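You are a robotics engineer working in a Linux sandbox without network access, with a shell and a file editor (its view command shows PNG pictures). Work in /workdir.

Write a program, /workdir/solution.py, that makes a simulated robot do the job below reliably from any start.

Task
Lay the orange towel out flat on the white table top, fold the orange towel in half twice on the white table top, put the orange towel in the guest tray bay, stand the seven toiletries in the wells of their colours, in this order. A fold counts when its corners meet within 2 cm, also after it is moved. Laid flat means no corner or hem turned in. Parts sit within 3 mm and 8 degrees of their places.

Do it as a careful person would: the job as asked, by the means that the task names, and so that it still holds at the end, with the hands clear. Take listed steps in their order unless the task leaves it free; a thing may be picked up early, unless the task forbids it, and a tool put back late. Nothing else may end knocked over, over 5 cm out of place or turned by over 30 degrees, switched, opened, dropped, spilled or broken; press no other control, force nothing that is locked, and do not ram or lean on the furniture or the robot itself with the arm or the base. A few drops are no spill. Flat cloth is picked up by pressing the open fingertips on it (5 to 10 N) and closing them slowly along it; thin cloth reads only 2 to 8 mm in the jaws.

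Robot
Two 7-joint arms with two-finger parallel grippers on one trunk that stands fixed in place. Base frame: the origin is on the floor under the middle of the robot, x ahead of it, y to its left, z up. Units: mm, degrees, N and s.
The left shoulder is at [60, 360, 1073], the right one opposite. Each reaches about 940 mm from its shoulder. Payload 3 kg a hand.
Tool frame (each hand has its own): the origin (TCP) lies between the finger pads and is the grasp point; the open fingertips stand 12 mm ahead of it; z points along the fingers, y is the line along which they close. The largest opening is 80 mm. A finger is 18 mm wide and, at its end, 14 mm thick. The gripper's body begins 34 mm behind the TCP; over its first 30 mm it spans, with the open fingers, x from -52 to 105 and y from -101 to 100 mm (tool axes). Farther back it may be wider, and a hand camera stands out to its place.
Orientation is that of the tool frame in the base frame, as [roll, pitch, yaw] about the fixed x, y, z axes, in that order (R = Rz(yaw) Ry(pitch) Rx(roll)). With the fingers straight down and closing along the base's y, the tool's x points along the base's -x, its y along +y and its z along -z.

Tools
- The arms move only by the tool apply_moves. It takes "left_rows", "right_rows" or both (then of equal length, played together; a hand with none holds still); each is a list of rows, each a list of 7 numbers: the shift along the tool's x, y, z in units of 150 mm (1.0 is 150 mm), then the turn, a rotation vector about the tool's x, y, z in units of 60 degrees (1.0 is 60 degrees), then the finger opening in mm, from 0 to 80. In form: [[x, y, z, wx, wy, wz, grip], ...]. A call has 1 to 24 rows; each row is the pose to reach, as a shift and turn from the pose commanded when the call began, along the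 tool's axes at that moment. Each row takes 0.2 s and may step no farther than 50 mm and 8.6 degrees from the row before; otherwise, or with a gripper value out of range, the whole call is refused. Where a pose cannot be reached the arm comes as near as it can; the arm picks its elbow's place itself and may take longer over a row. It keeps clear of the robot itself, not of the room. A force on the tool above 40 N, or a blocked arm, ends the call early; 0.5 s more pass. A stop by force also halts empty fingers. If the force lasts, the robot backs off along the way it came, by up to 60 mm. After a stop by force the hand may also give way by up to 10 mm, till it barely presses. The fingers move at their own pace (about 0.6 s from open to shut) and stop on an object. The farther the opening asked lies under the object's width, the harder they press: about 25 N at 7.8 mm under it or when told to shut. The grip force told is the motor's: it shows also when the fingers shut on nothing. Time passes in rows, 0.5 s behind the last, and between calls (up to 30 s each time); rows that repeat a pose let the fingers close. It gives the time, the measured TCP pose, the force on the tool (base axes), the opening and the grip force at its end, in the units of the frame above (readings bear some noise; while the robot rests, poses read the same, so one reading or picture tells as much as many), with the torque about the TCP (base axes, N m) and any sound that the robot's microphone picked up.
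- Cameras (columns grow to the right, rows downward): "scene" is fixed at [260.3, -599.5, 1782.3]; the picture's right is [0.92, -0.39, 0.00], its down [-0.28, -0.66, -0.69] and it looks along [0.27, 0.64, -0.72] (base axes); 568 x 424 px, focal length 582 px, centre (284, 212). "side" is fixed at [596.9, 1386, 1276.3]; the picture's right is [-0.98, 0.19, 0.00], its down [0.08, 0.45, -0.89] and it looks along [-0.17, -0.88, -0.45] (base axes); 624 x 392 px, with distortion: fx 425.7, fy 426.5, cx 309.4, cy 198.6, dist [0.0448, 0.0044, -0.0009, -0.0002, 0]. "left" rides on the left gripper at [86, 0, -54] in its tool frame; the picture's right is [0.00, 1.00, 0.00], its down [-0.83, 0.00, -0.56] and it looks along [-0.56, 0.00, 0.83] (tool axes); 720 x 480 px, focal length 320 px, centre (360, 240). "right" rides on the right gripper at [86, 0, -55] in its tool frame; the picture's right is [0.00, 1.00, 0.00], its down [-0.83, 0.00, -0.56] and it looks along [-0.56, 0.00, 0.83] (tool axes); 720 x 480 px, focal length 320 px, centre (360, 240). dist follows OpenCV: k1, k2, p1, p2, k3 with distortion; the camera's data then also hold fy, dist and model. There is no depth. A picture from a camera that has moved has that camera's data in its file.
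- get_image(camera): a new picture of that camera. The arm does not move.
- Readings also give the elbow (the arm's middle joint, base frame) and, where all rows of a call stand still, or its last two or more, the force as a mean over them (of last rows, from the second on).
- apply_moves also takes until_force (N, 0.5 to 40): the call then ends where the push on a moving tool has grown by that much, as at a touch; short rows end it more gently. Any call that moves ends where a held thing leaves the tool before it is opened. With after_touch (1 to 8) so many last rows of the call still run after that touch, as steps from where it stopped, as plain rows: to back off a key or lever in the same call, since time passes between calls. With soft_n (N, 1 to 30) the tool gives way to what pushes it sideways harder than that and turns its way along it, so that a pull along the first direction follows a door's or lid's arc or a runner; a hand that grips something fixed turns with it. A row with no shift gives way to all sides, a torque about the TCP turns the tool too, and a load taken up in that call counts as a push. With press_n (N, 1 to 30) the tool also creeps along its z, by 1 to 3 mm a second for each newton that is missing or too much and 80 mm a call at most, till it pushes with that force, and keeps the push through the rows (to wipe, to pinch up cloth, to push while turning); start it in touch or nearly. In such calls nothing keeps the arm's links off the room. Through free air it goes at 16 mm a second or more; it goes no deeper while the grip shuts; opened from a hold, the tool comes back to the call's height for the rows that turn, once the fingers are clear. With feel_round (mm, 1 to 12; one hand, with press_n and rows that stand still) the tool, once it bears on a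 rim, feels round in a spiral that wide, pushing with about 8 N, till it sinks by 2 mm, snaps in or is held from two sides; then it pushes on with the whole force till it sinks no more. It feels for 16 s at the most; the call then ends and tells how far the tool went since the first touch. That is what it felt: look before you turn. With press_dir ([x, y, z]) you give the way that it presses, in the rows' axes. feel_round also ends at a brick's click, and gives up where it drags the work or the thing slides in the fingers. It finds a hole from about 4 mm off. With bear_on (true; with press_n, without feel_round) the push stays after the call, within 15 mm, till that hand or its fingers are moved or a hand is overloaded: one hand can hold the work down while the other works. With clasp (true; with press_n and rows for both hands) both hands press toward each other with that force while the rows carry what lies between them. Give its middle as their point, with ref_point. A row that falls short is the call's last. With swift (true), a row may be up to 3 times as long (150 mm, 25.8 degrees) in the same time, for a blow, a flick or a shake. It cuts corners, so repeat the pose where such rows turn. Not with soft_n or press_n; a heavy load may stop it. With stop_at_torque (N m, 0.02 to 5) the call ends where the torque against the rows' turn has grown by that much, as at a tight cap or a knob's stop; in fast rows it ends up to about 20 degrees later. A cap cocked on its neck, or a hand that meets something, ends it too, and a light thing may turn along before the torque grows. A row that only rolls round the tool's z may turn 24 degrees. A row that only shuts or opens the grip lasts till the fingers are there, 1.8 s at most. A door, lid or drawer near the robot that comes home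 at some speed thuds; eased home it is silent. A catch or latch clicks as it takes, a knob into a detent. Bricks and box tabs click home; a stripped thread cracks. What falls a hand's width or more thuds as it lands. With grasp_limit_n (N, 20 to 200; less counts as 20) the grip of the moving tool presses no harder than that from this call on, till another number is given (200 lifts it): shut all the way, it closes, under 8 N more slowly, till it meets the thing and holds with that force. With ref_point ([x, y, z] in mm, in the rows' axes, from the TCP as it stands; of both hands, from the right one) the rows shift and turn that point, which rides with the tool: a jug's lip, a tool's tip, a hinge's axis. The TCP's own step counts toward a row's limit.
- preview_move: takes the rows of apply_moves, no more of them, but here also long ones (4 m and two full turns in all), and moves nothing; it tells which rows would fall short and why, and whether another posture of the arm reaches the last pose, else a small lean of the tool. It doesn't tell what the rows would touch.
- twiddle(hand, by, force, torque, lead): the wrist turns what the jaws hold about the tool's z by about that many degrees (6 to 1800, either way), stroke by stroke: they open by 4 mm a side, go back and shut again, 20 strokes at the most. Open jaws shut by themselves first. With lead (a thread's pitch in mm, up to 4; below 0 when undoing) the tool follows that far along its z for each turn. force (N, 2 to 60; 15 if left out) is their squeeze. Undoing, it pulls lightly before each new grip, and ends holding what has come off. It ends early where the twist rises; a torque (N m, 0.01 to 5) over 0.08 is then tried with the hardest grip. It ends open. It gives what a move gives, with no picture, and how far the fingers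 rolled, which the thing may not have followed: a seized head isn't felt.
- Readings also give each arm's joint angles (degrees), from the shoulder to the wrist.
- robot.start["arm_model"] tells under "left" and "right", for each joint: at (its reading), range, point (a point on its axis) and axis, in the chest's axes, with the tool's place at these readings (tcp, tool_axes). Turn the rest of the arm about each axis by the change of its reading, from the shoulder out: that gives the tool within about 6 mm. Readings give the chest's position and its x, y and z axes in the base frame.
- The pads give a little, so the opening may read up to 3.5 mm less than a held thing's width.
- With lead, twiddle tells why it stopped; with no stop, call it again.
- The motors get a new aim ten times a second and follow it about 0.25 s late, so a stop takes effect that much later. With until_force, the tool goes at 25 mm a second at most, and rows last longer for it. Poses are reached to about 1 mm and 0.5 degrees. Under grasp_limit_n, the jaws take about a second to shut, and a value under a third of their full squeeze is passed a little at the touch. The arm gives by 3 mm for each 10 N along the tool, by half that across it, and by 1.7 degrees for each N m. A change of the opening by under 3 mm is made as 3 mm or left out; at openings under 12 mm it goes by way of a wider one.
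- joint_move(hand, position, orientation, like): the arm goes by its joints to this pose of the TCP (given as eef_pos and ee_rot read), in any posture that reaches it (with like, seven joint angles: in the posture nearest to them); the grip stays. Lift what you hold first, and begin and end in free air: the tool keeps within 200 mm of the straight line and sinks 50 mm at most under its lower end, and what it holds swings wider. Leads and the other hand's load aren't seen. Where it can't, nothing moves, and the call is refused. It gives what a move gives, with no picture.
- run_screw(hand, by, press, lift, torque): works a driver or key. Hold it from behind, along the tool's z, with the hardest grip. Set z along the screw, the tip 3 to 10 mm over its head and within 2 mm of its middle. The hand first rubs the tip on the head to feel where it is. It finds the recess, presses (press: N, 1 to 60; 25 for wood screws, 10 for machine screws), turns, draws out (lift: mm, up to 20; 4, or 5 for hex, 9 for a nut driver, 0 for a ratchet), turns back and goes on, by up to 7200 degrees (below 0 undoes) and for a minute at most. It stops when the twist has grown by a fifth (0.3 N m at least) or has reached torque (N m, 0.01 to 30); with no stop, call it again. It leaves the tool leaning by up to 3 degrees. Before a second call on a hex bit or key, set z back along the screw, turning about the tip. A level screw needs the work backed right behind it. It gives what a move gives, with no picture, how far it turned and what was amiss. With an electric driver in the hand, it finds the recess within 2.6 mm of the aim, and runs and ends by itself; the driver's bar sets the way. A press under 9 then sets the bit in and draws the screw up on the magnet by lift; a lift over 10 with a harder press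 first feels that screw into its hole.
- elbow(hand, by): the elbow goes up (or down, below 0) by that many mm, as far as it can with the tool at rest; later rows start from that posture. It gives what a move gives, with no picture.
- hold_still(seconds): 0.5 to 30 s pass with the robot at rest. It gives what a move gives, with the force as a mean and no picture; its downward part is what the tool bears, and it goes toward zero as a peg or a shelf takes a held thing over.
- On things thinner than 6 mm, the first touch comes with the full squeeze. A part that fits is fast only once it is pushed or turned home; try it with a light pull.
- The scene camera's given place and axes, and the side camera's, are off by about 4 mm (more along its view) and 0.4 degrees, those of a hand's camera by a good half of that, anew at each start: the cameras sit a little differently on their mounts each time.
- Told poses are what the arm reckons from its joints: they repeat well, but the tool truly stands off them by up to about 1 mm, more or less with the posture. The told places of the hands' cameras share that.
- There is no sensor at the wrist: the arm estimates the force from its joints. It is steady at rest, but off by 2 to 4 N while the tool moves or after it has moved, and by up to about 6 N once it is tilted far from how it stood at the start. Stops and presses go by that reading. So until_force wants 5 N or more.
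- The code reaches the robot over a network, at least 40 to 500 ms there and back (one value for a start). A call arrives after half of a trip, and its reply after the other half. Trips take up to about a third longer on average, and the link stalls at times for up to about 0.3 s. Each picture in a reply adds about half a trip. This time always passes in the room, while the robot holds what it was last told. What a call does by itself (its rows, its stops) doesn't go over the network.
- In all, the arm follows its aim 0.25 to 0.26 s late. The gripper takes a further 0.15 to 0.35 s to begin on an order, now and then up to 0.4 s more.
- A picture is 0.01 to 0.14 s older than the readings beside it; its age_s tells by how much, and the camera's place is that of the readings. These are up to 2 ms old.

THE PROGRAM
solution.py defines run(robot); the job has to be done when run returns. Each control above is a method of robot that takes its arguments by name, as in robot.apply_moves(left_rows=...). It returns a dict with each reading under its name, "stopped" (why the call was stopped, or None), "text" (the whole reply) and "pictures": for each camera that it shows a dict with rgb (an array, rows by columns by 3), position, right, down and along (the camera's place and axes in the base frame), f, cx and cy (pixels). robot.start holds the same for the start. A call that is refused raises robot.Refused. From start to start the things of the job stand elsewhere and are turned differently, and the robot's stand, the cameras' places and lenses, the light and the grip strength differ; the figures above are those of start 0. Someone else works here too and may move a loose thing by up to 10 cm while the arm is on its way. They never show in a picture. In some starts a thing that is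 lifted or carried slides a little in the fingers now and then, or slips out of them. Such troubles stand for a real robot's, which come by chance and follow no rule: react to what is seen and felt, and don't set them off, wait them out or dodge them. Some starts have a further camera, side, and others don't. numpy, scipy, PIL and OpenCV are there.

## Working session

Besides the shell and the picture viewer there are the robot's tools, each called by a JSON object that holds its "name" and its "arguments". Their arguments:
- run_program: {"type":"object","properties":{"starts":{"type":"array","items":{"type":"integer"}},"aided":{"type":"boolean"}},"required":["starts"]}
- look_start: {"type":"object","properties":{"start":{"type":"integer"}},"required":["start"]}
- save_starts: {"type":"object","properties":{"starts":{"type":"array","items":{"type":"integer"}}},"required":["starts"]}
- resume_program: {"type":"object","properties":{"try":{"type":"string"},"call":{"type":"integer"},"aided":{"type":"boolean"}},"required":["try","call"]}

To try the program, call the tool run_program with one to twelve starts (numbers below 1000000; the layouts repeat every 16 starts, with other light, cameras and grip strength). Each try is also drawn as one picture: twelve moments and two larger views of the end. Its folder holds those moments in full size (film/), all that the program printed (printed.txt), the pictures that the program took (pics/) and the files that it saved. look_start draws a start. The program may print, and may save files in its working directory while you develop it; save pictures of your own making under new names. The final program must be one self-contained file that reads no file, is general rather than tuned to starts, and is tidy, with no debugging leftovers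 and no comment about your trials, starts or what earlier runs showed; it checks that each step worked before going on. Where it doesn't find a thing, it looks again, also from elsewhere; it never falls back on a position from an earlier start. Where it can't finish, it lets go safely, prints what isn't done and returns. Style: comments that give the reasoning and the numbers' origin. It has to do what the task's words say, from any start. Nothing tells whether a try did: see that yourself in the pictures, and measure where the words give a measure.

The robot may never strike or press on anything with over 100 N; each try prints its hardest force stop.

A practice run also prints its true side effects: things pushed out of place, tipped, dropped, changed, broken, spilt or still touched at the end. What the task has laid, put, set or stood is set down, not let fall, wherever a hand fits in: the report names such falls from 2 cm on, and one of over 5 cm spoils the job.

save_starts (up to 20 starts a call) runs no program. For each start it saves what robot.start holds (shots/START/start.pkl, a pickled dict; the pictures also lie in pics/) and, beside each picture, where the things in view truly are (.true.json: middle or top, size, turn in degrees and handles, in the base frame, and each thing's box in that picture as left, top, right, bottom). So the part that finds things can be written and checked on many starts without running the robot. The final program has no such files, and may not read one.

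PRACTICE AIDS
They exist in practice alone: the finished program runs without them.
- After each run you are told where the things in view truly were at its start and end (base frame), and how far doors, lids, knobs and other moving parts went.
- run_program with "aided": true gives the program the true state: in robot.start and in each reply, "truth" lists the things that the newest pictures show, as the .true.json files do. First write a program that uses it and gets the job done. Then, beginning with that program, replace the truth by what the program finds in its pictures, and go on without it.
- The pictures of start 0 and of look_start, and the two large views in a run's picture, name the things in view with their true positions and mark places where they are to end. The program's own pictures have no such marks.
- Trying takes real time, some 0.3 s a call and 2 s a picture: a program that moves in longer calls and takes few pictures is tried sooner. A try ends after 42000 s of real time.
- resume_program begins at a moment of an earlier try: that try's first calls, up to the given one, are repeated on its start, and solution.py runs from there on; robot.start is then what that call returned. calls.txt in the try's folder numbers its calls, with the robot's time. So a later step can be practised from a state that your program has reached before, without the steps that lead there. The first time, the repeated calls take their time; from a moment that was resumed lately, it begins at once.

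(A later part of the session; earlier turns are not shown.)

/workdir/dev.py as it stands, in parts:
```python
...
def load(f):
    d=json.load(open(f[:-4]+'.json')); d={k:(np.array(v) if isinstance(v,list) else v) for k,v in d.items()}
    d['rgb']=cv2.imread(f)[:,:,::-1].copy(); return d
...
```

```bash
cd /workdir && cat src/exp2.py src/exp3.py src/runX.py src/runX2.py && cat dev.py mont.py
```

```text
def hem(b, spots, w=50., z=755.5, n=7):
    b.move({h: [dict(z=max(b.P[h][2], z + 70)), dict(xy=q, z=z + 70, yaw=yaw, g=w), dict(z=z + 35), dict(z=z + 15), dict(z=z + 7), dict(z=z + 3), dict(z=z + 1)] for h, (q, yaw) in spots.items()})
    for h in spots: b.move({h: [dict(g=g) for g in (w, w, 0, 0)]}, press_n=n)
def look(b, h, x, y, H=400., yaw=0.):
    P = np.array([0, 0, 0, yaw, *(-34 * dirv(yaw)), 80]); P[:3] = np.array([x, y, 740 + H]) - axes(P) @ [86, 0, -54]
    b.go(h, dict(z=max(b.P[h][2], 850)), P)
    return b.pic(h)
def view(b, h, x, y, tx, ty, name, H=430):
    r = look(b, h, x, y, H)
    T = Top(r['pictures'][h], (tx - 330, tx + 150, ty - 430, ty + 588))
    T.truth = np.array(truth(r)['own_corners'])
    T.draw(name + '.png', T.truth)
    print(name, T.area, [(k['p'].round().tolist(), round(k['angle'])) for k in T.corners()])
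    return T
def hem_spots(A, B, inward, side=22, inset=12):
    """A left corner, B right corner"""
    e = unit(A - B); n = np.array([e[1], -e[0]]); n = n if n @ inward > 0 else -n
    return {'left': (A - side * e + inset * n, wrap(ang(-e), -90)), 'right': (B + side * e + inset * n, wrap(ang(e), 90))}
def park(b): b.go('right', dict(z=max(b.P['right'][2], 880)), dict(xy=(400, -100), z=1000, yaw=60))
def corners(b, cam='left'):
    return np.array(truth(b.pic(cam))['own_corners'])[:, :2].astype(float)
def tip_pose(e, u, yaw, g, th, dz=0):
    """inner fingertip's inner edge at e (3D); u: from outside into the packet"""
    s, c = np.sin(np.radians(th)), np.cos(np.radians(th))
    return np.array([*(e[:2] - (12 * s + g / 2 * c) * u), e[2] + 12 * c - g / 2 * s + dz, yaw, *(th * u), g])
def outside(b):
    P = np.array([0, 0, 0, 90, 0, 56, 80.]); c = b.P['left'][:3]; P[:3] = c + [0, -190, -20] - axes(P) @ [86, 0, -54]
    b.go('right', dict(xy=P[:2] + [0, -150], z=P[2], yaw=90, lean=(0, 56), g=80), P)
    b.pic('right')
    b.go('right', dict(xy=P[:2] + [0, -300], lean=(0, 56)))
def run(robot):
    b = Bot(robot)
    b.go('right', dict(xy=(500, -300), z=1000, yaw=90))
    h = 'left'; u = np.array([0, 1.]); e = np.array([X0, 118 + IN, 754.]); yaw = -180
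    th = lambda g: np.degrees(np.arcsin(DIFF / (max(g, GMIN) + 14)))
    b.go(h, *[tip_pose(e, u, yaw, w, th(w), dz) for dz in (80, 35, 15, 7, 3)])
    b.go(h, *[tip_pose(e, u, yaw, w, th(w), dz) for dz in (0, -3, DZ)])
    for g0, g1 in ((w, 50), (50, 24)):
        b.go(h, *[tip_pose(e, u, yaw, g, th(g), DZ) for g in np.linspace(g0, g1, 6)[1:]])
    P = tip_pose(e, u, yaw, 16, th(20), DZ); P[6] = 0
    b.go(h, P, P, P)
    b.pic(h)
    y0 = b.P[h][1]
    b.go(h, dict(xy=(X0, y0 + 10), z=800, lean=(0, 10)), dict(xy=(X0, y0 + 70), z=900, lean=(0, 0)), step=30)
    outside(b)
    # second bite
    b.go(h, dict(xy=(X0, y0 + 10), z=800, lean=(0, 10)), P + [0, 0, 14, 0, 0, 0, 0], step=30)
    b.go(h, *[tip_pose(e + [0, 8, 0], u, yaw, 24, 18, dz) for dz in (14, 14, 6, DZ)])
    P = tip_pose(e + [0, 8, 0], u, yaw, 16, 18, DZ); P[6] = 0
    b.go(h, P, P, P)
    b.pic(h)
    b.go(h, dict(xy=(X0, y0 + 15), z=800, lean=(0, 10)), dict(xy=(X0, y0 + 70), z=900, lean=(0, 0)), step=30)
    outside(b)
def run(robot):
    b = Bot(robot)
    h = 'right'
    b.go(h, dict(xy=(556, 230), z=1040), dict(xy=(500, 100), z=1060, yaw=100), dict(yaw=0), step=30)
    P = np.array([0, 0, 0, -90, 0, -56, 80.]); P[:3] = np.array([500, 290, 1030]) - axes(P) @ [86, 0, -54]
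    b.go('left', dict(xy=(500, 450), z=P[2], yaw=-90, lean=(0, -56)), P)
    b.pic('left')
    b.go('left', dict(xy=(450, 500), z=1000, yaw=0))
    bx, by = 440, -218 - (X0 - 556)
    b.go(h, dict(xy=(bx + 100, by), z=1070, yaw=90), step=30)
    b.pic('right')
    u = np.array([1., 0]); e = np.array([bx - 112 + IN, by, 746 + 22.])
    th = lambda g: np.degrees(np.arcsin(DIFF / (max(g, GMIN) + 14)))
    P = tip_pose(e, u, 90, 13, th(20)); P[6] = 0
    b.go(h, dict(xy=(bx + 135, by), z=965), dict(xy=(bx + 100, by), z=925), dict(xy=(bx - 25, by), z=810), P, step=20)
    b.pic('right')
    b.go(h, *[tip_pose(e, u, 90, g, th(g)) for g in np.linspace(20, 68, 6)]); b.pic('right')
    b.go(h, dict(z=810), dict(z=860))
    r = look(b, h, bx + 30, by, 280)
    b.call('hold_still', seconds=.5)
import json,cv2,numpy as np,pickle,glob,os
def load(f):
    d=json.load(open(f[:-4]+'.json')); d={k:(np.array(v) if isinstance(v,list) else v) for k,v in d.items()}
    d['rgb']=cv2.imread(f)[:,:,::-1].copy(); return d
def things(s):
    T={}
    for f in glob.glob(f'shots/{s}/pics/*.true.json'):
        for t in json.load(open(f))['things']: T[t['name']]=t
    return T
def proj(p,X):
    d=np.asarray(X,float)-p['position']; z=d@p['along']
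    return np.stack([p['cx']+p['f']*(d@p['right'])/z,p['cy']+p['f']*(d@p['down'])/z],-1)
def ortho(p,x0,x1,y0,y1,z=743,s=1.):
    X,Y=np.meshgrid(np.arange(x0,x1,s),np.arange(y0,y1,s),indexing='ij')
    uv=proj(p,np.stack([X,Y,np.full(X.shape,z)],-1)).astype(np.float32)-.5
    return cv2.remap(p['rgb'],uv[...,0],uv[...,1],cv2.INTER_CUBIC)
import sys,cv2,numpy as np,glob,os
# usage: mont.py out cols width files...
out,cols,w=sys.argv[1],int(sys.argv[2]),int(sys.argv[3])
fs=[]
for a in sys.argv[4:]: fs+=sorted(glob.glob(a))
ims=[]
for f in fs:
    im=cv2.imread(f); h=int(round(im.shape[0]*w/im.shape[1])); im=cv2.resize(im,(w,h),interpolation=cv2.INTER_AREA if w<im.shape[1] else cv2.INTER_CUBIC)
    p=f.split('/'); lab=(p[1][:3]+'s'+p[1].split('start')[-1]+' ' if p[0]=='runs' else '')+os.path.basename(f)[:-4]
    cv2.putText(im,lab,(3,14),0,0.5,(0,0,0),3); cv2.putText(im,lab,(3,14),0,0.5,(0,255,255),1); ims.append(im)
rows=[]
for i in range(0,len(ims),cols):
    r=ims[i:i+cols]; H=max(x.shape[0] for x in r)
    r=[np.pad(x,((0,H-x.shape[0]),(0,0),(0,0))) for x in r]+[np.zeros((H,w,3),np.uint8)]*(cols-len(r))
    rows.append(np.hstack(r))
cv2.imwrite(out,np.vstack(rows),[cv2.IMWRITE_JPEG_QUALITY,90]); print(len(fs),np.vstack(rows).shape)
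```

```bash
cd /workdir && ls runs && ls runs/004_start5 runs/010_start5 && cat runs/004_start5/printed.txt | cut -c1-220 | head -80
```

```text
002_start8
003_start8
004_start1
004_start5
004_start8
005_start5
006_start5
007_start5
008_start5
009_start5
010_start5
011_start5
012_start5
013_start5
014_start5
015_start5
016_start5
017_start5
018_start5
019_start5
020_start5
021_start5
022_start5
023_start5
runs/004_start5:
calls.txt
film
film.png
pics
printed.txt
solution.py

runs/010_start5:
a.png
b.png
calls.txt
film
film.png
pics
printed.txt
solution.py
yaw -118.30075576600639
[1] apply_moves real 5.7s {} t 4.0 stop None []
     left [554.7, 210.9, 757.8] [-179.9, -0.1, 61.7] F [1.0, 0.0, 2.4] gap 40.0 0.0 [4.8, 31.0, 9.8, 131.0, -15.9, 19.1, -90.0]
[2] apply_moves real 14.4s {'press_n': 7} t 6.8 stop None []
     left [556.1, 210.4, 755.4] [179.4, 0.1, 61.7] F [0.3, -1.4, 7.8] gap 4.3 34.6 [4.6, 31.4, 9.8, 131.0, -16.0, 18.0, -90.1]
[3] apply_moves real 14.2s {} t 10.2 stop None []
     left [397.4, 186.8, 1298.4] [-179.6, -0.3, 89.7] F [-0.5, -0.3, 0.1] gap 4.3 34.5 [0.9, -31.2, 17.9, 113.7, 9.0, 96.7, -72.9]
[4] apply_moves real 7.6s {} t 12.4 stop None []
     left [398.0, 18.2, 1297.8] [-179.6, -0.3, 89.8] F [0.4, -0.2, 0.5] gap 4.3 34.8 [2.8, -15.0, 35.5, 98.0, 8.6, 94.8, -52.2]
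[5] hold_still real 6.4s {'seconds': 1.5} t 14.5 stop None []
[6] get_image real 0.9s {'camera': 'side'} t None stop None ['side']
   TRUTH {'name': 'orange towel', 'centre': [401.0, 9.0, 1030.0], 'corners': [[350.0, 35.0, 1023.0], [400.0, -74.0, 1068.0], [465.0, -14.0, 821.0], [418.0, 111.0, 858.0]], 'top_z': 1303.0, 'own_corners': [[372.0, -11.0, 
[7] apply_moves real 17.6s {} t 18.9 stop None []
     left [394.1, 571.5, 775.5] [-179.6, -0.4, 90.0] F [0.8, -1.4, 2.4] gap 4.3 34.6 [-27.9, 17.0, -3.3, 154.8, 3.1, 8.4, -124.2]
[8] apply_moves real 13.7s {} t 22.2 stop None []
     right [436.3, 169.3, 1046.8] [-179.6, -34.1, 179.7] F [-0.7, 1.4, -1.4] gap 79.9 0.1 [31.6, 37.4, 22.3, 71.1, 12.9, 95.6, 51.2]
[9] get_image real 0.8s {'camera': 'right'} t None stop None ['right']
   TRUTH {'name': 'orange towel', 'centre': [404.0, 314.0, 751.0], 'corners': [[387.0, 597.0, 768.0], [357.0, 46.0, 752.0], [452.0, 83.0, 749.0], [395.0, 590.0, 762.0]], 'top_z': 782.0, 'own_corners': [[357.0, 46.0, 752.
[10] get_image real 1.0s {'camera': 'scene'} t None stop None ['scene']
   TRUTH {'name': 'orange towel', 'centre': [404.0, 314.0, 751.0], 'corners': [[387.0, 597.0, 768.0], [357.0, 46.0, 752.0], [452.0, 83.0, 749.0], [395.0, 590.0, 762.0]], 'top_z': 782.0, 'own_corners': [[357.0, 46.0, 752.
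[11] apply_moves real 12.6s {} t 25.7 stop None []
     right [358.1, 71.1, 757.6] [179.9, -0.1, -94.2] F [0.3, 0.5, 0.6] gap 40.3 0.2 [32.6, 33.4, 19.1, 128.7, -28.6, 22.0, -10.2]
[12] apply_moves real 29.5s {'press_n': 7} t 33.7 stop None []
     right [359.8, 71.4, 755.9] [-180.0, 0.4, -94.4] F [3.2, -0.3, 7.2] gap 4.0 36.1 [32.8, 33.7, 18.8, 128.5, -28.8, 21.3, -10.0]
dist 499.8409747109575
[13] apply_moves real 11.1s {} t 36.0 stop None []
     left [396.1, 559.1, 1051.6] [-179.6, -0.3, 89.8] F [1.5, -1.3, 0.5] gap 4.3 34.7 [-27.6, -26.3, -2.8, 148.3, -2.0, 58.1, -119.2]
     right [393.5, 71.5, 1047.5] [180.0, -0.2, -89.9] F [0.0, -1.0, -1.3] gap 4.0 35.8 [17.9, 1.4, 34.7, 120.8, -1.1, 58.3, -37.0]
[14] get_image real 1.1s {'camera': 'side'} t None stop None ['side']
   TRUTH {'name': 'orange towel', 'centre': [393.0, 316.0, 946.0], 'corners': [[389.0, 585.0, 1043.0], [389.0, 43.0, 1035.0], [389.0, 43.0, 1035.0], [397.0, 578.0, 1038.0]], 'top_z': 1057.0, 'own_corners': [[389.0, 43.0,
[15] get_image real 1.1s {'camera': 'scene'} t None stop None ['scene']
   TRUTH {'name': 'orange towel', 'centre': [392.0, 316.0, 946.0], 'corners': [[389.0, 584.0, 1043.0], [389.0, 43.0, 1035.0], [389.0, 43.0, 1035.0], [397.0, 578.0, 1037.0]], 'top_z': 1057.0, 'own_corners': [[389.0, 43.0,
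[16] apply_moves real 21.7s {} t 40.1 stop None []
     left [284.1, 561.3, 764.1] [-179.7, -0.3, 89.8] F [2.2, -2.5, 1.1] gap 4.3 35.0 [-39.7, 14.0, -1.0, 169.8, 3.2, -3.8, -134.0]
     right [283.5, 68.7, 759.0] [180.0, -0.2, -90.0] F [0.3, 0.5, 0.5] gap 4.0 35.9 [38.4, 29.5, 19.1, 136.3, -31.6, 18.2, -4.5]
[17] apply_moves real 10.0s {} t 42.3 stop None []
     left [285.1, 560.4, 861.1] [-179.6, -0.3, 89.8] F [1.5, -0.1, -0.5] gap 40.3 0.1 [-33.6, -14.4, -10.5, 173.7, -8.8, 20.7, -125.7]
     right [284.1, 68.6, 856.4] [180.0, -0.2, -89.9] F [0.8, 0.7, -0.5] gap 40.0 0.0 [27.9, 14.1, 32.7, 140.2, -16.1, 28.9, -16.1]
[18] apply_moves real 2.9s {} t 45.2 stop None []
     right [400.5, -249.0, 998.7] [-179.5, -0.1, -179.7] F [0.3, 0.2, -0.6] gap 40.0 0.0 [2.2, -29.2, 16.7, 158.0, 9.9, 50.8, 10.2]
[19] apply_moves real 2.8s {} t 48.7 stop None []
     left [477.9, 309.7, 1046.0] [179.6, -34.5, -179.8] F [1.1, -0.7, 1.8] gap 40.3 0.2 [-29.1, 1.9, 34.9, 118.4, 2.1, 94.4, 5.7]
[20] get_image real 1.0s {'camera': 'left'} t None stop None ['left']
   TRUTH {'name': 'orange towel', 'centre': [360.0, 316.0, 746.0], 'corners': [[283.0, 592.0, 743.0], [282.0, 40.0, 743.0], [533.0, 189.0, 743.0], [484.0, 451.0, 743.0]], 'top_z': 760.0, 'own_corners': [[282.0, 40.0, 743
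[21] get_image real 0.5s {'camera': 'scene'} t None stop None ['scene']
   TRUTH {'name': 'orange towel', 'centre': [360.0, 316.0, 746.0], 'corners': [[283.0, 592.0, 743.0], [282.0, 40.0, 743.0], [533.0, 189.0, 743.0], [484.0, 451.0, 743.0]], 'top_z': 760.0, 'own_corners': [[282.0, 40.0, 743
```

```bash
cd /workdir && cat src/exp1.py; python3 mont.py v/m.jpg 4 480 'shots/*/pics/000_scene.png'; ls shots/5/pics; cat shots/5/pics/000_scene.true.json | head -c 5000
```

```text
import itertools
def wrap(a, mid=0.): return (a - mid + 180) % 360 - 180 + mid
def pose_for(h, p, yaw):
    d = np.array(p, float) - SH[h]; az = ang(d)
    for tilt in sorted(range(-40, 61, 2), key=abs):
        R = down(yaw, tilt, az); w = d - 207 * R[:, 2]
        u = w - (w @ R[:, 2]) * R[:, 2]
        if 235 < np.linalg.norm(w - 88 * unit(u)) < 700: break
    return R
def yaw_for(h, p, yaw):
    az = ang(np.array(p[:2]) - SH[h][:2]); mid = az + (-30 if h == 'left' else 30)
    return min((wrap(yaw, mid), wrap(yaw + 180, mid)), key=lambda y: abs(y - mid))
def pinch2(b, h, q, yaw, w=40., z=755.5, n=7, R=None):
    R = pose_for(h, [q[0], q[1], z], yaw) if R is None else R
    b.go(h, ([q[0], q[1], z + 70], R, w), ([q[0], q[1], z + 8], R, w), ([q[0], q[1], z + 1], R, w))
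    b.play({h: [(b.p[h], b.R[h], g) for g in (w, w, w, 0, 0)]}, press_n=n)
def view(b, h, x, y, tx, ty, name, H=430):
    r = look(b, h, x, y, H)
    T = Top(r['pictures'][h], (tx - 330, tx + 150, ty - 130, ty + 588))
    T.draw(name + '.png', truth(r)['own_corners'])
    print(name, T.area, [(k['p'].round().tolist(), round(k['angle'])) for k in T.corners()])
    return T
16 (1432, 1920, 3)
000_left.json
000_left.png
000_left.true.json
000_right.json
000_right.png
000_right.true.json
000_scene.json
000_scene.png
000_scene.true.json
000_side.json
000_side.png
000_side.true.json
{"time_s": 0.0, "things": [{"name": "orange towel", "centre": [497.0, 103.0, 764.0], "corners": [[390.0, 167.0, 750.0], [473.0, -4.0, 754.0], [610.0, 105.0, 761.0], [567.0, 233.0, 743.0]], "top_z": 819.0, "own_corners": [[428.0, 78.0, 743.0], [514.0, -4.0, 743.0], [567.0, 233.0, 743.0], [391.0, 96.0, 743.0]], "lies_open": 0.24, "box": [241, 184, 320, 253]}, {"name": "white table top", "top": [565.0, 40.0, 740.0], "size": [1180.0, 640.0], "yaw": -90.0}, {"name": "guest tray bay", "top": [440.0, -218.0, 746.0], "size": [210.0, 314.0], "yaw": -90.0}, {"name": "green shampoo miniature", "centre": [753.0, -338.0, 782.0], "size": [28.0, 28.0, 84.0], "yaw": -30.0, "tilt": 0, "foot_top_z": [740.0, 824.0], "box": [186, 105, 197, 128]}, {"name": "yellow conditioner miniature", "centre": [803.0, -104.0, 782.0], "size": [28.0, 28.0, 84.0], "yaw": -153.0, "tilt": 0, "foot_top_z": [740.0, 824.0], "box": [169, 153, 181, 178]}, {"name": "blue shower gel miniature", "centre": [732.0, 40.0, 777.0], "size": [32.0, 32.0, 74.0], "yaw": 66.0, "tilt": 0, "foot_top_z": [740.0, 814.0], "box": [192, 187, 205, 210]}, {"name": "pink body lotion miniature", "centre": [702.0, -223.0, 777.0], "size": [32.0, 32.0, 74.0], "yaw": -153.0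, "tilt": 0, "foot_top_z": [740.0, 814.0], "box": [202, 128, 209, 149]}, {"name": "purple bath foam miniature", "centre": [773.0, -182.0, 785.0], "size": [25.0, 25.0, 89.0], "yaw": -51.0, "tilt": 0, "foot_top_z": [740.0, 829.0], "box": [180, 135, 190, 160]}, {"name": "white hand wash miniature", "centre": [596.0, -59.0, 779.0], "size": [28.0, 28.0, 78.0], "yaw": -47.0, "tilt": 0, "foot_top_z": [740.0, 818.0], "box": [241, 160, 248, 183]}, {"name": "red face cream pot", "centre": [818.0, -257.0, 765.0], "size": [34.0, 34.0, 50.0], "yaw": 159.0, "tilt": 0, "foot_top_z": [740.0, 790.0], "box": [166, 128, 178, 146]}, {"name": "bamboo guest tray", "centre": [440.0, -250.0, 753.0], "size": [290.0, 330.0, 26.0], "yaw": -90.0, "tilt": 0, "foot_top_z": [740.0, 766.0], "box": [242, 101, 342, 169]}, {"name": "hand towel", "centre": [832.0, -6.0, 965.0], "corners": [[819.0, 141.0, 1072.0], [820.0, -142.0, 1070.0], [839.0, -152.0, 894.0], [845.0, 140.0, 1066.0]], "top_z": 1087.0, "own_corners": [[837.0, -146.0, 828.0], [844.0, 135.0, 835.0], [824.0, 127.0, 853.0], [824.0, -144.0, 859.0]], "lies_open": 0.08, "box": [136, 74, 170, 213]}]}
```

View /workdir/v/m.jpg

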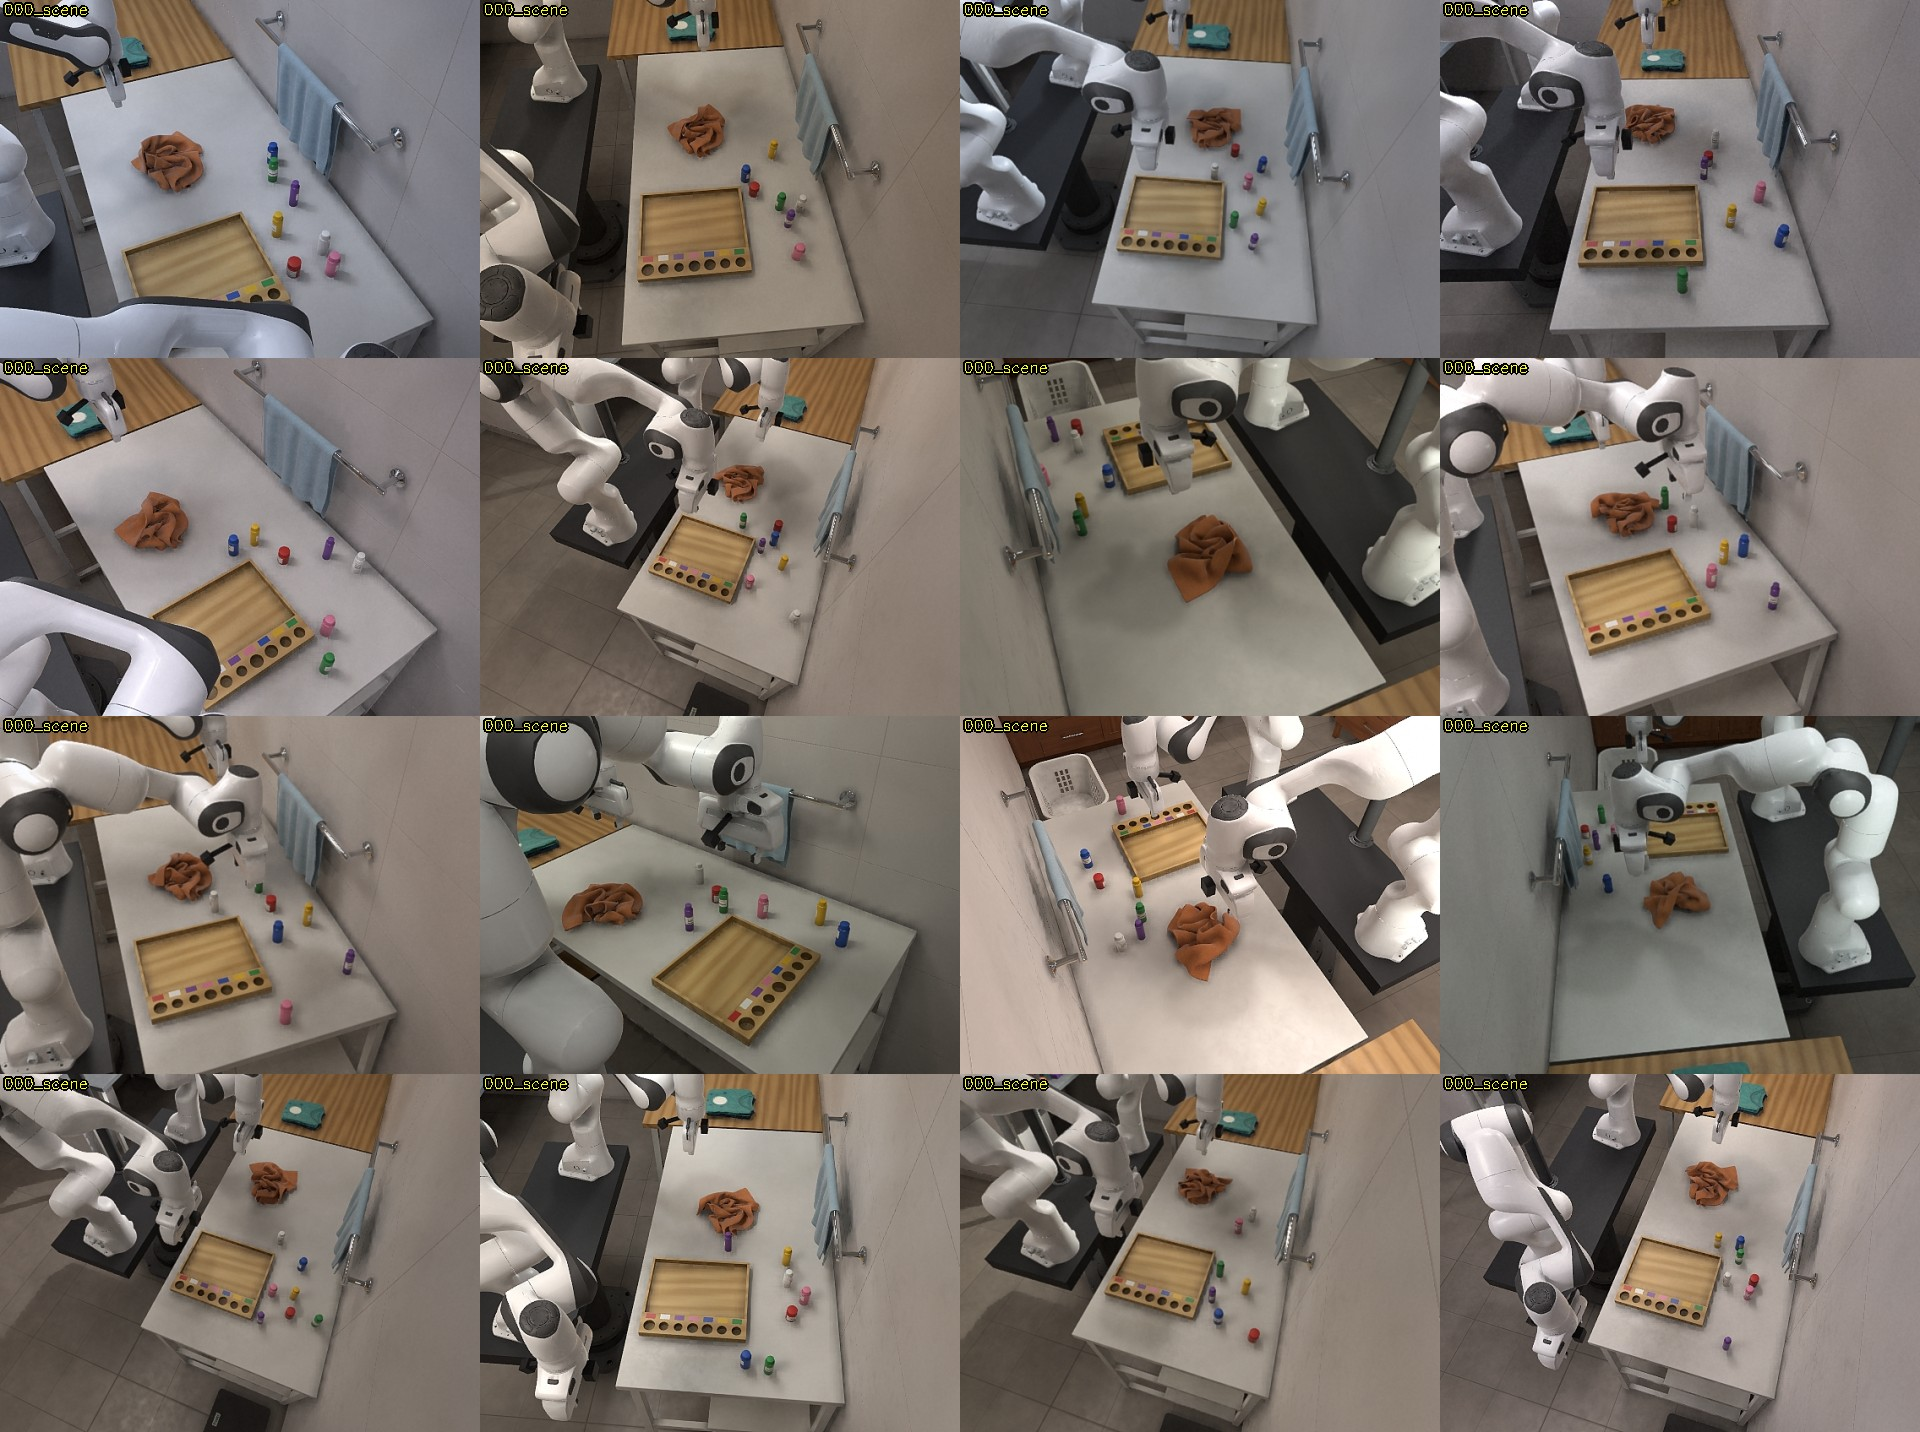

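```bash
cd /workdir && for n in 004 005 006 007 008 009 010; do echo "=== $n"; awk '/^def run/{f=1} f' runs/${n}_start5/solution.py; done
```

```text
=== 004
def run(robot):
    b = Bot(robot)
    tw = truth(robot.start); tx, ty, _ = truth(robot.start, 'white table top')['top']
    c = np.array(tw['centre']); k = np.array(tw['own_corners'][2])
    u = unit((c - k)[:2]); q = k[:2] + 25 * u
    yaw = (ang(u) + 209) % 360 - 209       # camera on the side away from the heap
    if yaw > 90: yaw -= 180
    print('yaw', yaw)
    pinch(b, 'left', q, yaw)
    X = tx - 170
    b.go('left', ([*q, 900],), ([X, ty + 150, 1300], down(-90)))
    b.go('left', ([X, ty - 20, 1300],))
    b.call('hold_still', seconds=1.5)
    b.pic('side')
    b.go('left', ([X, ty + 40, 1220],), ([X, ty + 500, 790],), ([X, ty + 530, 775],))
    r = look(b, 'right', X, ty + 130)
    b.pic('scene')
    k = np.array(truth(r)['own_corners'][0]); u = unit(b.p['left'][:2] - k[:2]); q = k[:2] + 25 * u
    pinch(b, 'right', q, ang(u))
    d = np.linalg.norm((b.p['left'] - b.p['right'])[:2]); print('dist', d)
    D = 490
    yl, yr = ty + 520, ty + 520 - D
    both(b, [([X, yl, 1050], down(-90))], [([X, yr, 1050], down(90))])
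    b.pic('side'); b.pic('scene')
    both(b, [([tx + 0, yl, 1030],), ([tx - 30, yl, 980],), ([tx - 260, yl, 775],), ([tx - 280, yl, 762],)],
            [([tx + 0, yr, 1030],), ([tx - 30, yr, 980],), ([tx - 260, yr, 775],), ([tx - 280, yr, 762],)])
    both(b, [(None, None, 40), (None, None, 40), (None, None, 40), ([tx - 280, yl, 860],)], [(None, None, 40), (None, None, 40), (None, None, 40), ([tx - 280, yr, 860],)])
    b.go('right', ([400, -250, 1000], down(0)))
    look(b, 'left', tx - 130, ty + 270)
    b.pic('scene')
=== 005
def run(robot):
    b = Bot(robot) if 'left_eef_pos' in robot.start else None
    if b is None:
        robot.start = robot.hold_still(seconds=.5); b = Bot(robot)
    tx, ty = 565, 40
    b.go('left', (None, None, 0))
    T = view(b, 'left', tx - 150, ty + 270, tx, ty, 'a')
    K = T.corners()
    A, B = max(((a, c) for a, c in itertools.combinations(K, 2) if 430 < np.linalg.norm(a['p'] - c['p']) < 510), key=lambda e: T.edge(e[0]['p'], e[1]['p']))
    if A['p'][1] < B['p'][1]: A, B = B, A
    for h, k in (('left', A), ('right', B)):
        q = k['p'] + 25 * k['u']; pinch2(b, h, q, yaw_for(h, q, ang(k['u'])))
    D = 440; yl, yr = ty + 280 + D / 2, ty + 280 - D / 2
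    def W(x, z, yaw=90): return [([x, yl, z], pose_for('left', [x, yl, z], -yaw))], [([x, yr, z], pose_for('right', [x, yr, z], yaw))]
    def seq(*ws): return sum((w[0] for w in ws), []), sum((w[1] for w in ws), [])
    both(b, [([*b.p['left'][:2], 900],)], [([*b.p['right'][:2], 900],)])
    both(b, *seq(W(tx - 100, 1070), W(tx + 60, 1070)))
    b.call('hold_still', seconds=1)
    b.pic('side'); b.pic('scene')
    both(b, *seq(W(tx + 50, 1020), W(tx, 990), W(tx - 220, 790, 65), W(tx - 265, 762, 45)), step=30)
    both(b, [(None, None, 30)] * 3 + [([tx - 265, yl, 860],)], [(None, None, 30)] * 3 + [([tx - 265, yr, 860],)])
    b.go('right', ([400, -150, 1000], down(0)))
    b.go('left', (None, None, 0))
    T = view(b, 'left', tx - 150, ty + 270, tx, ty, 'b')
    b.call('hold_still', seconds=.5)
=== 006
def run(robot):
    b = Bot(robot)
    tx, ty = 565, 40
    T = view(b, 'left', tx - 150, ty + 270, tx, ty, 'a')
    K = T.corners()
    A, B = max(((a, c) for a, c in itertools.combinations(K, 2) if 430 < np.linalg.norm(a['p'] - c['p']) < 510), key=lambda e: T.edge(e[0]['p'], e[1]['p']))
    if A['p'][1] < B['p'][1]: A, B = B, A
    pinch(b, {h: (k['p'] + 25 * k['u'], yaw_for(h, k['p'], ang(k['u']))) for h, k in (('left', A), ('right', B))})
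    D = 440; Y = dict(left=ty + 280 + D / 2, right=ty + 280 - D / 2); S = dict(left=-1, right=1)
    def W(*pts): return {h: [dict(xy=(x, Y[h]), z=z, yaw=S[h] * yaw) for x, z, yaw in pts] for h in HANDS}
    b.move({h: [dict(z=900)] for h in HANDS})
    b.move(W((tx - 100, 1070, 90), (tx + 100, 1070, 90)))
    b.call('hold_still', seconds=1)
    b.pic('side'); b.pic('scene')
    b.move(W((tx + 90, 1020, 90), (tx + 40, 990, 90), (tx - 180, 790, 65), (tx - 225, 762, 45)), step=30)
    b.move({h: [dict(g=30)] * 3 + [dict(z=860)] for h in HANDS})
    b.go('right', dict(xy=(400, -150), z=1000, yaw=0))
    T = view(b, 'left', tx - 130, ty + 270, tx, ty, 'b')
    b.call('hold_still', seconds=.5)
=== 007
def run(robot):
    b = Bot(robot)
    tx, ty = 565, 40
    T = view(b, 'left', tx - 150, ty + 270, tx, ty, 'a')
    K = T.corners()
    A, B = max(((a, c) for a, c in itertools.combinations(K, 2) if 430 < np.linalg.norm(a['p'] - c['p']) < 510), key=lambda e: T.edge(e[0]['p'], e[1]['p']))
    if A['p'][1] < B['p'][1]: A, B = B, A
    for h, k in (('left', A), ('right', B)):
        pinch(b, {h: (k['p'] + 35 * k['u'], yaw_for(h, k['p'], ang(k['u'])))}, w=50); b.pic(h)
    D = 425; Y = dict(left=ty + 280 + D / 2, right=ty + 280 - D / 2); S = dict(left=-1, right=1)
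    def W(*pts): return {h: [dict(xy=(x, Y[h]), z=z, yaw=S[h] * yaw) for x, z, yaw in pts] for h in HANDS}
    b.move({h: [dict(z=900)] for h in HANDS})
    b.move(W((tx - 100, 1070, 90), (tx + 100, 1070, 90)))
    b.call('hold_still', seconds=1)
    b.pic('side'); b.pic('scene'); b.pic('left'); b.pic('right')
    b.move(W((tx + 90, 1020, 90), (tx + 40, 990, 90), (tx - 180, 790, 65), (tx - 225, 762, 45)), step=30)
    b.move({h: [dict(g=30)] * 3 + [dict(z=860)] for h in HANDS})
    b.go('right', dict(xy=(400, -150), z=1000, yaw=0))
    T = view(b, 'left', tx - 130, ty + 270, tx, ty, 'b')
    b.call('hold_still', seconds=.5)
=== 008
def run(robot):
    b = Bot(robot)
    tx, ty = 565, 40
    b.go('left', dict(xy=(590, 330), z=900, yaw=-90, lean=(0, -35), g=80), dict(z=815, lean=(0, -35)))
    for name, dx, dy, yaw, w in (('a', -3, 25, 90, 50), ('b', -12, 25, 90, 50), ('a2', 3, 25, 90, 40), ('c', -10, 35, 0, 40), ('c2', -10, 20, 0, 50), ('d', -18, 18, 135, 30)):
        k = np.array(truth(b.pic('left'))['own_corners'][0][:2], float)
        print('VARIANT', name)
        q = k + [dx, dy]
        pinch(b, {'right': (q, yaw)}, w=w)
        b.go('right', dict(z=800)); b.pic('left'); b.pic('right')
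        b.go('right', dict(z=758), dict(g=w), dict(g=w), dict(z=810))
    b.pic('left')
=== 009
def run(robot):
    b = Bot(robot)
    tx, ty = 565, 40
    K = np.array(truth(b.pic('left'))['own_corners'], float)[:, :2]
    hem(b, hem_spots(K[3], K[0], np.array([-1, 0])))
    D = 430; Y = dict(left=ty + 310 + D / 2, right=ty + 310 - D / 2); S = dict(left=-1, right=1)
    def W(*pts): return {h: [dict(xy=(x, Y[h]), z=z, yaw=S[h] * 90) for x, z in pts] for h in HANDS}
    xn = 350
    b.move(W((480, 900), (xn - 10, 1060), (xn - 40, 1045)))
    b.pic('side')
    b.move(W((xn - 35, 1022), (xn + 10, 995), (xn + 245, 790), (xn + 270, 775)), step=30)
    b.move({h: [dict(g=25), dict(z=800), dict(z=860)] for h in HANDS})
    park(b)
    T = view(b, 'left', xn + 210, ty + 310, tx, ty, 'a')
    b.call('hold_still', seconds=.5)
=== 010
def run(robot):
    b = Bot(robot)
    tx, ty = 565, 40
    K = corners(b)
    hem(b, hem_spots(K[2], K[1], np.array([1, 0])))
    K = corners(b)
    S = dict(left=-1, right=1); E = dict(left=K[3], right=K[0])
    def W(*pts): return {h: [dict(xy=(E[h][0] + x, E[h][1] + S[h] * 20), z=z, yaw=S[h] * 90) for x, z in pts] for h in HANDS}
    b.move(W((-270, 785), (-200, 850), (-140, 870)), step=30)
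    K = corners(b); b.pic('right'); b.pic('side'); E = dict(left=K[3], right=K[0])
    b.move(W((-80, 835), (-35, 790), (-25, 778)), step=25)
    b.pic('left'); b.pic('right')
    b.move({h: [dict(g=25), dict(z=800), dict(z=860)] for h in HANDS})
    park(b)
    T = view(b, 'left', 620, ty + 310, tx, ty, 'a', H=380)
    b.call('hold_still', seconds=.5)
    # second fold
    K = T.truth[:, :2].astype(float)
    xs = T.c[T.c[:, 1] > K[3][1] - 30, 0]; xm = (xs.min() + xs.max()) / 2; print('xm', xm)
    hem(b, {'left': (np.array([xm, (K[2][1] + K[3][1]) / 2 - 14]), 0)}, w=56, z=759)
    K = corners(b)
    ye = (K[0][1] + K[1][1]) / 2; y0 = b.P['left'][1]
    b.go('left', dict(xy=(xm, y0 - 20), z=790), dict(xy=(xm, y0 - 130), z=890), dict(xy=(xm, ye + 220), z=930), step=30)
    K = corners(b); b.pic('side'); ye = (K[0][1] + K[1][1]) / 2
    b.go('left', dict(xy=(xm, ye + 110), z=860), dict(xy=(xm, ye + 35), z=800), dict(xy=(xm, ye + 25), z=788), step=25)
    b.pic('left')
    b.go('left', dict(g=30), dict(z=810), dict(z=860))
    T = view(b, 'left', xm + 20, ye + 110, tx, ty, 'b', H=280)
    b.call('hold_still', seconds=.5)
```

```bash
cd /workdir && python3 mont.py v/m.jpg 4 480 runs/004_start1/pics/*left.png runs/004_start1/pics/*right.png runs/004_start8/pics/*left.png runs/004_start8/pics/*right.png runs/004_start5/pics/*left.png runs/004_start5/pics/*right.png; cat runs/004_start5/calls.txt | head -30
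```

```text
12 (960, 1920, 3)
1 4.0 s apply_moves
2 6.8 s apply_moves
3 10.2 s apply_moves
4 12.4 s apply_moves
5 14.5 s hold_still
6 14.6 s get_image
7 18.9 s apply_moves
8 22.2 s apply_moves
9 22.2 s get_image
10 22.4 s get_image
11 25.7 s apply_moves
12 33.7 s apply_moves
13 36.0 s apply_moves
14 36.1 s get_image
15 36.3 s get_image
16 40.1 s apply_moves
17 42.3 s apply_moves
18 45.2 s apply_moves
19 48.7 s apply_moves
20 48.8 s get_image
21 49.0 s get_image
```

View /workdir/v/m.jpg

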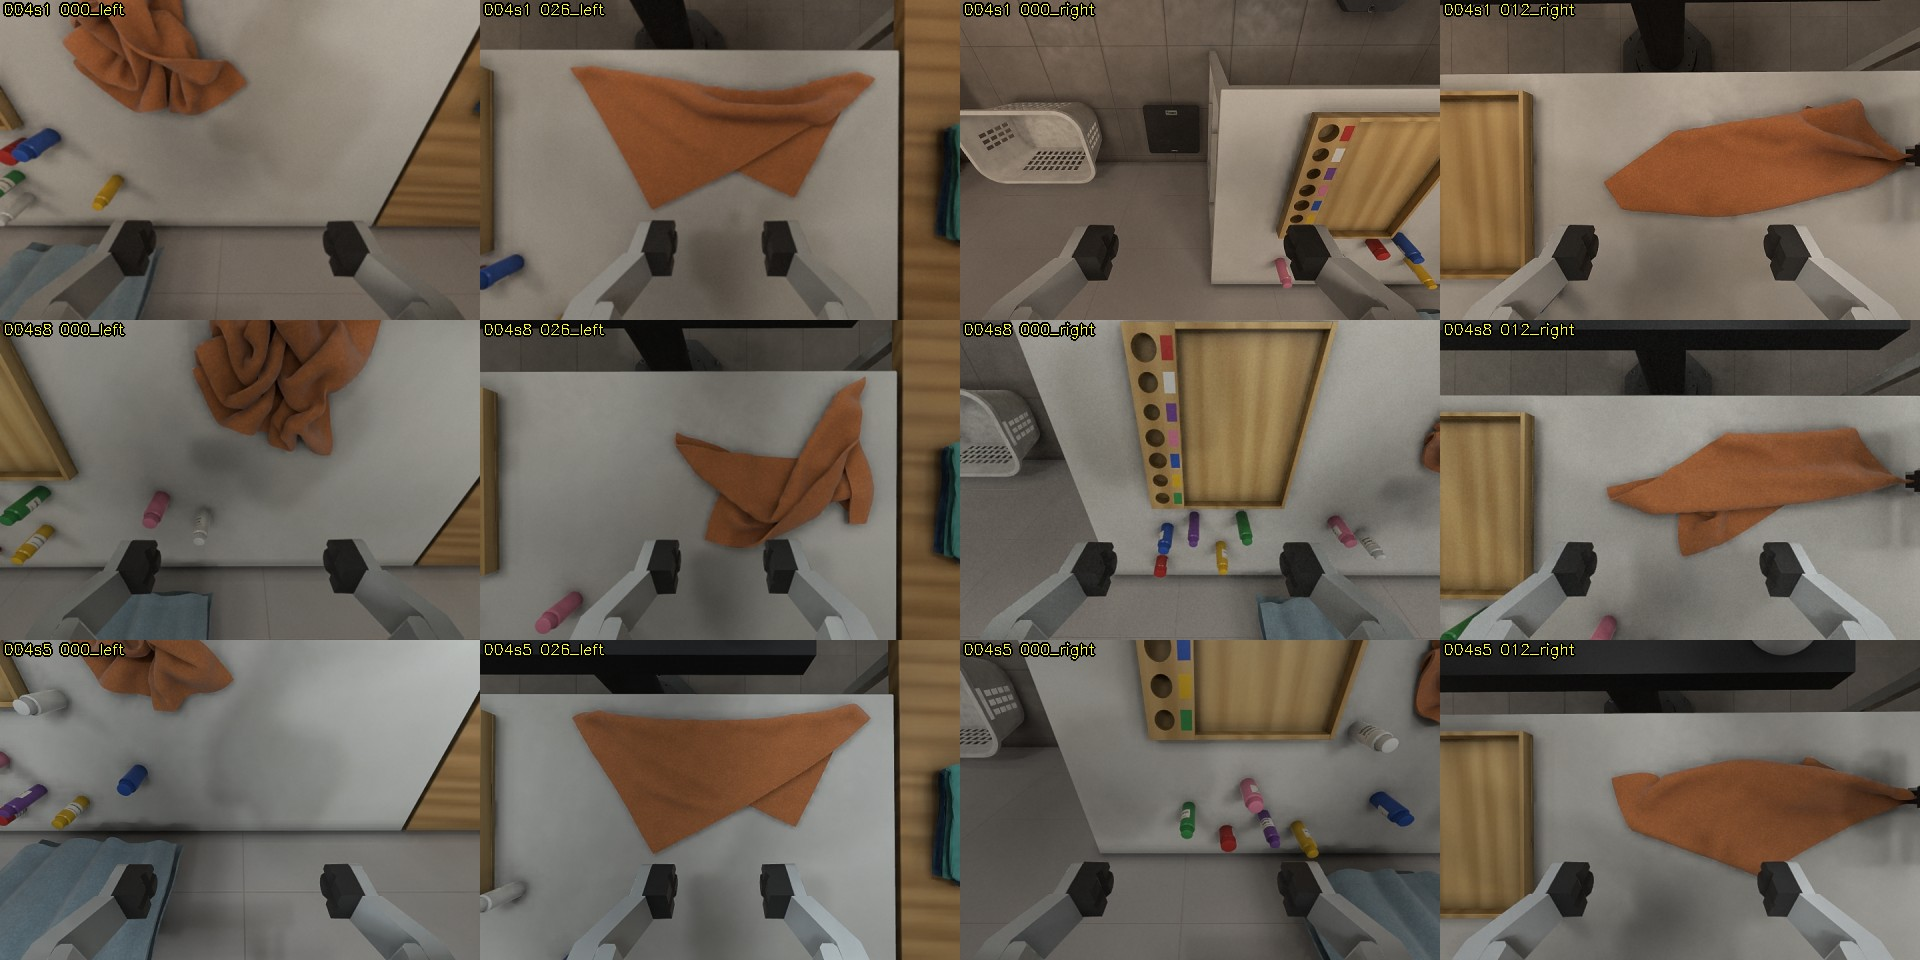

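```bash
cd /workdir && for n in 009 010; do grep -E "TRUTH|^a |^b " runs/${n}_start5/printed.txt | cut -c1-200; done; python3 - <<'E'
import pickle,numpy as np
for s in range(16):
    d=pickle.load(open(f'shots/{s}/start.pkl','rb'))
    print(s,d['left_eef_pos'],d['right_eef_pos'],d['left_ee_rot'],list(d['pictures']))
print(d.keys()); import pprint; pprint.pprint(d['arm_model'],width=200,compact=True)
E
```

```text
   TRUTH [[584, 99, 745], [375, 132, 749], [345, 573, 756], [538, 570, 743]] 0.76 771.0
   TRUTH [[311, 117, 1032], [295, 119, 761], [291, 589, 763], [311, 584, 1030]] 0.14 1043.0
   TRUTH [[646, 115, 745], [353, 115, 743], [353, 592, 743], [649, 582, 743]] 0.99 749.0
a 140402 [([355.0, 115.0], 96), ([649.0, 114.0], 93), ([651.0, 582.0], 91), ([357.0, 590.0], 96)]
   TRUTH [[646, 115, 745], [353, 115, 743], [353, 592, 743], [649, 582, 743]] 0.99 749.0
   TRUTH [[628, 112, 746], [365, 117, 744], [365, 584, 753], [630, 590, 743]] 0.97 758.0
   TRUTH [[625, 111, 747], [487, 111, 854], [490, 584, 864], [630, 588, 743]] 0.59 869.0
   TRUTH [[625, 111, 747], [487, 111, 854], [490, 584, 864], [630, 588, 743]] 0.59 869.0
   TRUTH [[625, 111, 747], [487, 111, 854], [490, 584, 864], [630, 588, 743]] 0.59 869.0
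   TRUTH [[626, 111, 747], [598, 110, 761], [604, 582, 772], [630, 588, 743]] 0.52 776.0
   TRUTH [[626, 111, 747], [598, 110, 761], [604, 582, 772], [630, 588, 743]] 0.52 776.0
   TRUTH [[627, 111, 745], [629, 111, 757], [626, 578, 752], [630, 588, 743]] 0.52 761.0
a 74852 [([485.0, 100.0], 88), ([631.0, 103.0], 89), ([632.0, 588.0], 92), ([485.0, 593.0], 86)]
   TRUTH [[627, 130, 745], [628, 130, 757], [618, 588, 776], [620, 606, 743]] 0.5 776.0
   TRUTH [[627, 130, 745], [628, 130, 757], [621, 361, 939], [602, 394, 903]] 0.3 939.0
   TRUTH [[627, 130, 745], [628, 130, 757], [621, 361, 938], [605, 392, 903]] 0.3 938.0
   TRUTH [[628, 125, 744], [631, 125, 754], [623, 156, 796], [618, 190, 772]] 0.26 799.0
   TRUTH [[628, 125, 743], [631, 125, 750], [625, 114, 754], [631, 122, 766]] 0.27 783.0
b 40322 [([480.0, 102.0], 87), ([637.0, 113.0], 101), ([635.0, 363.0], 91), ([478.0, 343.0], 111)]
0 [373.6, 501.9, 1018.4] [466.5, -467.1, 1017.8] [180.0, 0.0, -179.9] ['scene', 'right', 'left', 'side']
1 [617.1, 193.5, 1052.2] [315.2, -693.2, 1052.0] [-180.0, 0.0, 180.0] ['scene', 'right', 'left', 'side']
2 [645.1, 254.2, 1068.3] [579.2, -228.1, 1040.6] [-180.0, 0.0, -179.9] ['scene', 'right', 'left', 'side']
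3 [581.1, 147.3, 1015.1] [565.6, -320.3, 1072.2] [-180.0, 0.0, 180.0] ['scene', 'right', 'left', 'side']
4 [529.9, 196.9, 1025.7] [564.9, -228.3, 1004.4] [179.9, 0.0, 180.0] ['scene', 'right', 'left', 'side']
5 [622.3, 242.2, 1079.6] [578.2, -316.9, 1043.0] [180.0, 0.0, -179.9] ['scene', 'right', 'left', 'side']
6 [481.5, 59.6, 1037.4] [424.3, -354.6, 1017.1] [-179.9, 0.0, 180.0] ['scene', 'right', 'left', 'side']
7 [493.3, 168.7, 1048.5] [337.5, -675.8, 1058.4] [179.9, 0.0, -179.9] ['scene', 'right', 'left', 'side']
8 [530.1, 91.8, 1018.6] [426.7, -388.5, 1064.1] [-180.0, 0.0, -179.9] ['scene', 'right', 'left', 'side']
9 [547.6, 173.5, 1069.8] [331.9, -679.9, 1030.2] [180.0, 0.0, 180.0] ['scene', 'right', 'left', 'side']
10 [551.7, 186.7, 1069.5] [558.8, -326.1, 1065.1] [179.9, -0.1, 179.9] ['scene', 'right', 'left', 'side']
11 [507.2, 145.5, 1078.8] [434.2, -364.0, 1004.0] [-180.0, 0.1, -179.9] ['scene', 'right', 'left', 'side']
12 [503.4, 153.8, 1090.3] [303.6, -702.2, 1089.6] [180.0, 0.0, -179.9] ['scene', 'right', 'left', 'side']
13 [513.1, 103.0, 1030.3] [430.9, -316.0, 1058.3] [180.0, 0.0, -180.0] ['scene', 'right', 'left', 'side']
14 [561.7, 103.4, 1046.5] [554.9, -331.0, 1105.2] [180.0, -0.1, -180.0] ['scene', 'right', 'left', 'side']
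15 [523.0, 227.4, 1024.6] [625.9, -194.1, 1078.7] [180.0, 0.0, -180.0] ['scene', 'right', 'left', 'side']
dict_keys(['stopped', 'text', 'time', 'left_eef_pos', 'left_ee_rot', 'left_ft_force', 'left_torque', 'left_finger_gap', 'left_gripper_force', 'left_joint angles', 'left_elbow', 'right_eef_pos', 'right_ee_rot', 'right_ft_force', 'right_torque', 'right_finger_gap', 'right_gripper_force', 'right_joint angles', 'right_elbow', 'chest position', 'chest axes', 'pictures', 'arm_model'])
{'left': {'at': [9.58, -8.06, 6.31, 135.1, 1.12, 52.93, 15.15],
          'axis': [[0.0, 0.0, -1.0], [0.1664, 0.9861, 0.0], [0.1383, -0.0233, -0.9901], [0.2727, 0.962, 0.0154], [-0.77, 0.2086, 0.603], [0.2613, 0.9653, -0.0002], [0.0004, 0.0001, 1.0]],
          'point': [[60.0, 360.0, 0.0], [60.0, 360.0, 0.0], [16.3, 367.4, 312.9], [94.8, 344.9, 324.4], [438.1, 250.3, 158.6], [438.1, 250.3, 158.6], [523.0, 227.3, 51.6]],
          'range': [[-164.0, 164.0], [-99.0, 99.0], [-164.0, 164.0], [6.0, 174.0], [-164.0, 164.0], [-33.0, 179.0], [-209.0, 119.0]],
          'slides': [False, False, False, False, False, False, False],
          'tcp': [523.0, 227.3, -48.4],
          'tool_axes': [[-1.0, 0.0, 0.0004], [0.0, 1.0, -0.0001], [-0.0004, -0.0001, -1.0]]},
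 'right': {'at': [11.3, 6.87, 5.27, 108.73, -0.71, 64.45, 16.83],
           'axis': [[0.0, 0.0, 1.0], [-0.1959, 0.9806, 0.0], [0.1173, 0.0234, 0.9928], [-0.2845, 0.9586, 0.011], [0.8634, 0.2612, -0.4316], [-0.2897, 0.9571, -0.0003], [-0.0002, -0.0003, -1.0]],
           'point': [[60.0, -360.0, 0.0], [60.0, -360.0, 0.0], [97.1, -352.6, 313.7], [175.6, -329.2, 303.9], [541.5, -219.5, 212.6], [541.5, -219.5, 212.6], [625.7, -194.1, 105.6]],
           'range': [[-164.0, 164.0], [-99.0, 99.0], [-164.0, 164.0], [6.0, 174.0], [-164.0, 164.0], [-33.0, 179.0], [-209.0, 119.0]],
           'slides': [False, False, False, False, False, False, False],
           'tcp': [625.7, -194.1, 5.6],
           'tool_axes': [[-1.0, -0.0001, 0.0002], [-0.0001, 1.0, -0.0003], [-0.0002, -0.0003, -1.0]]}}
```

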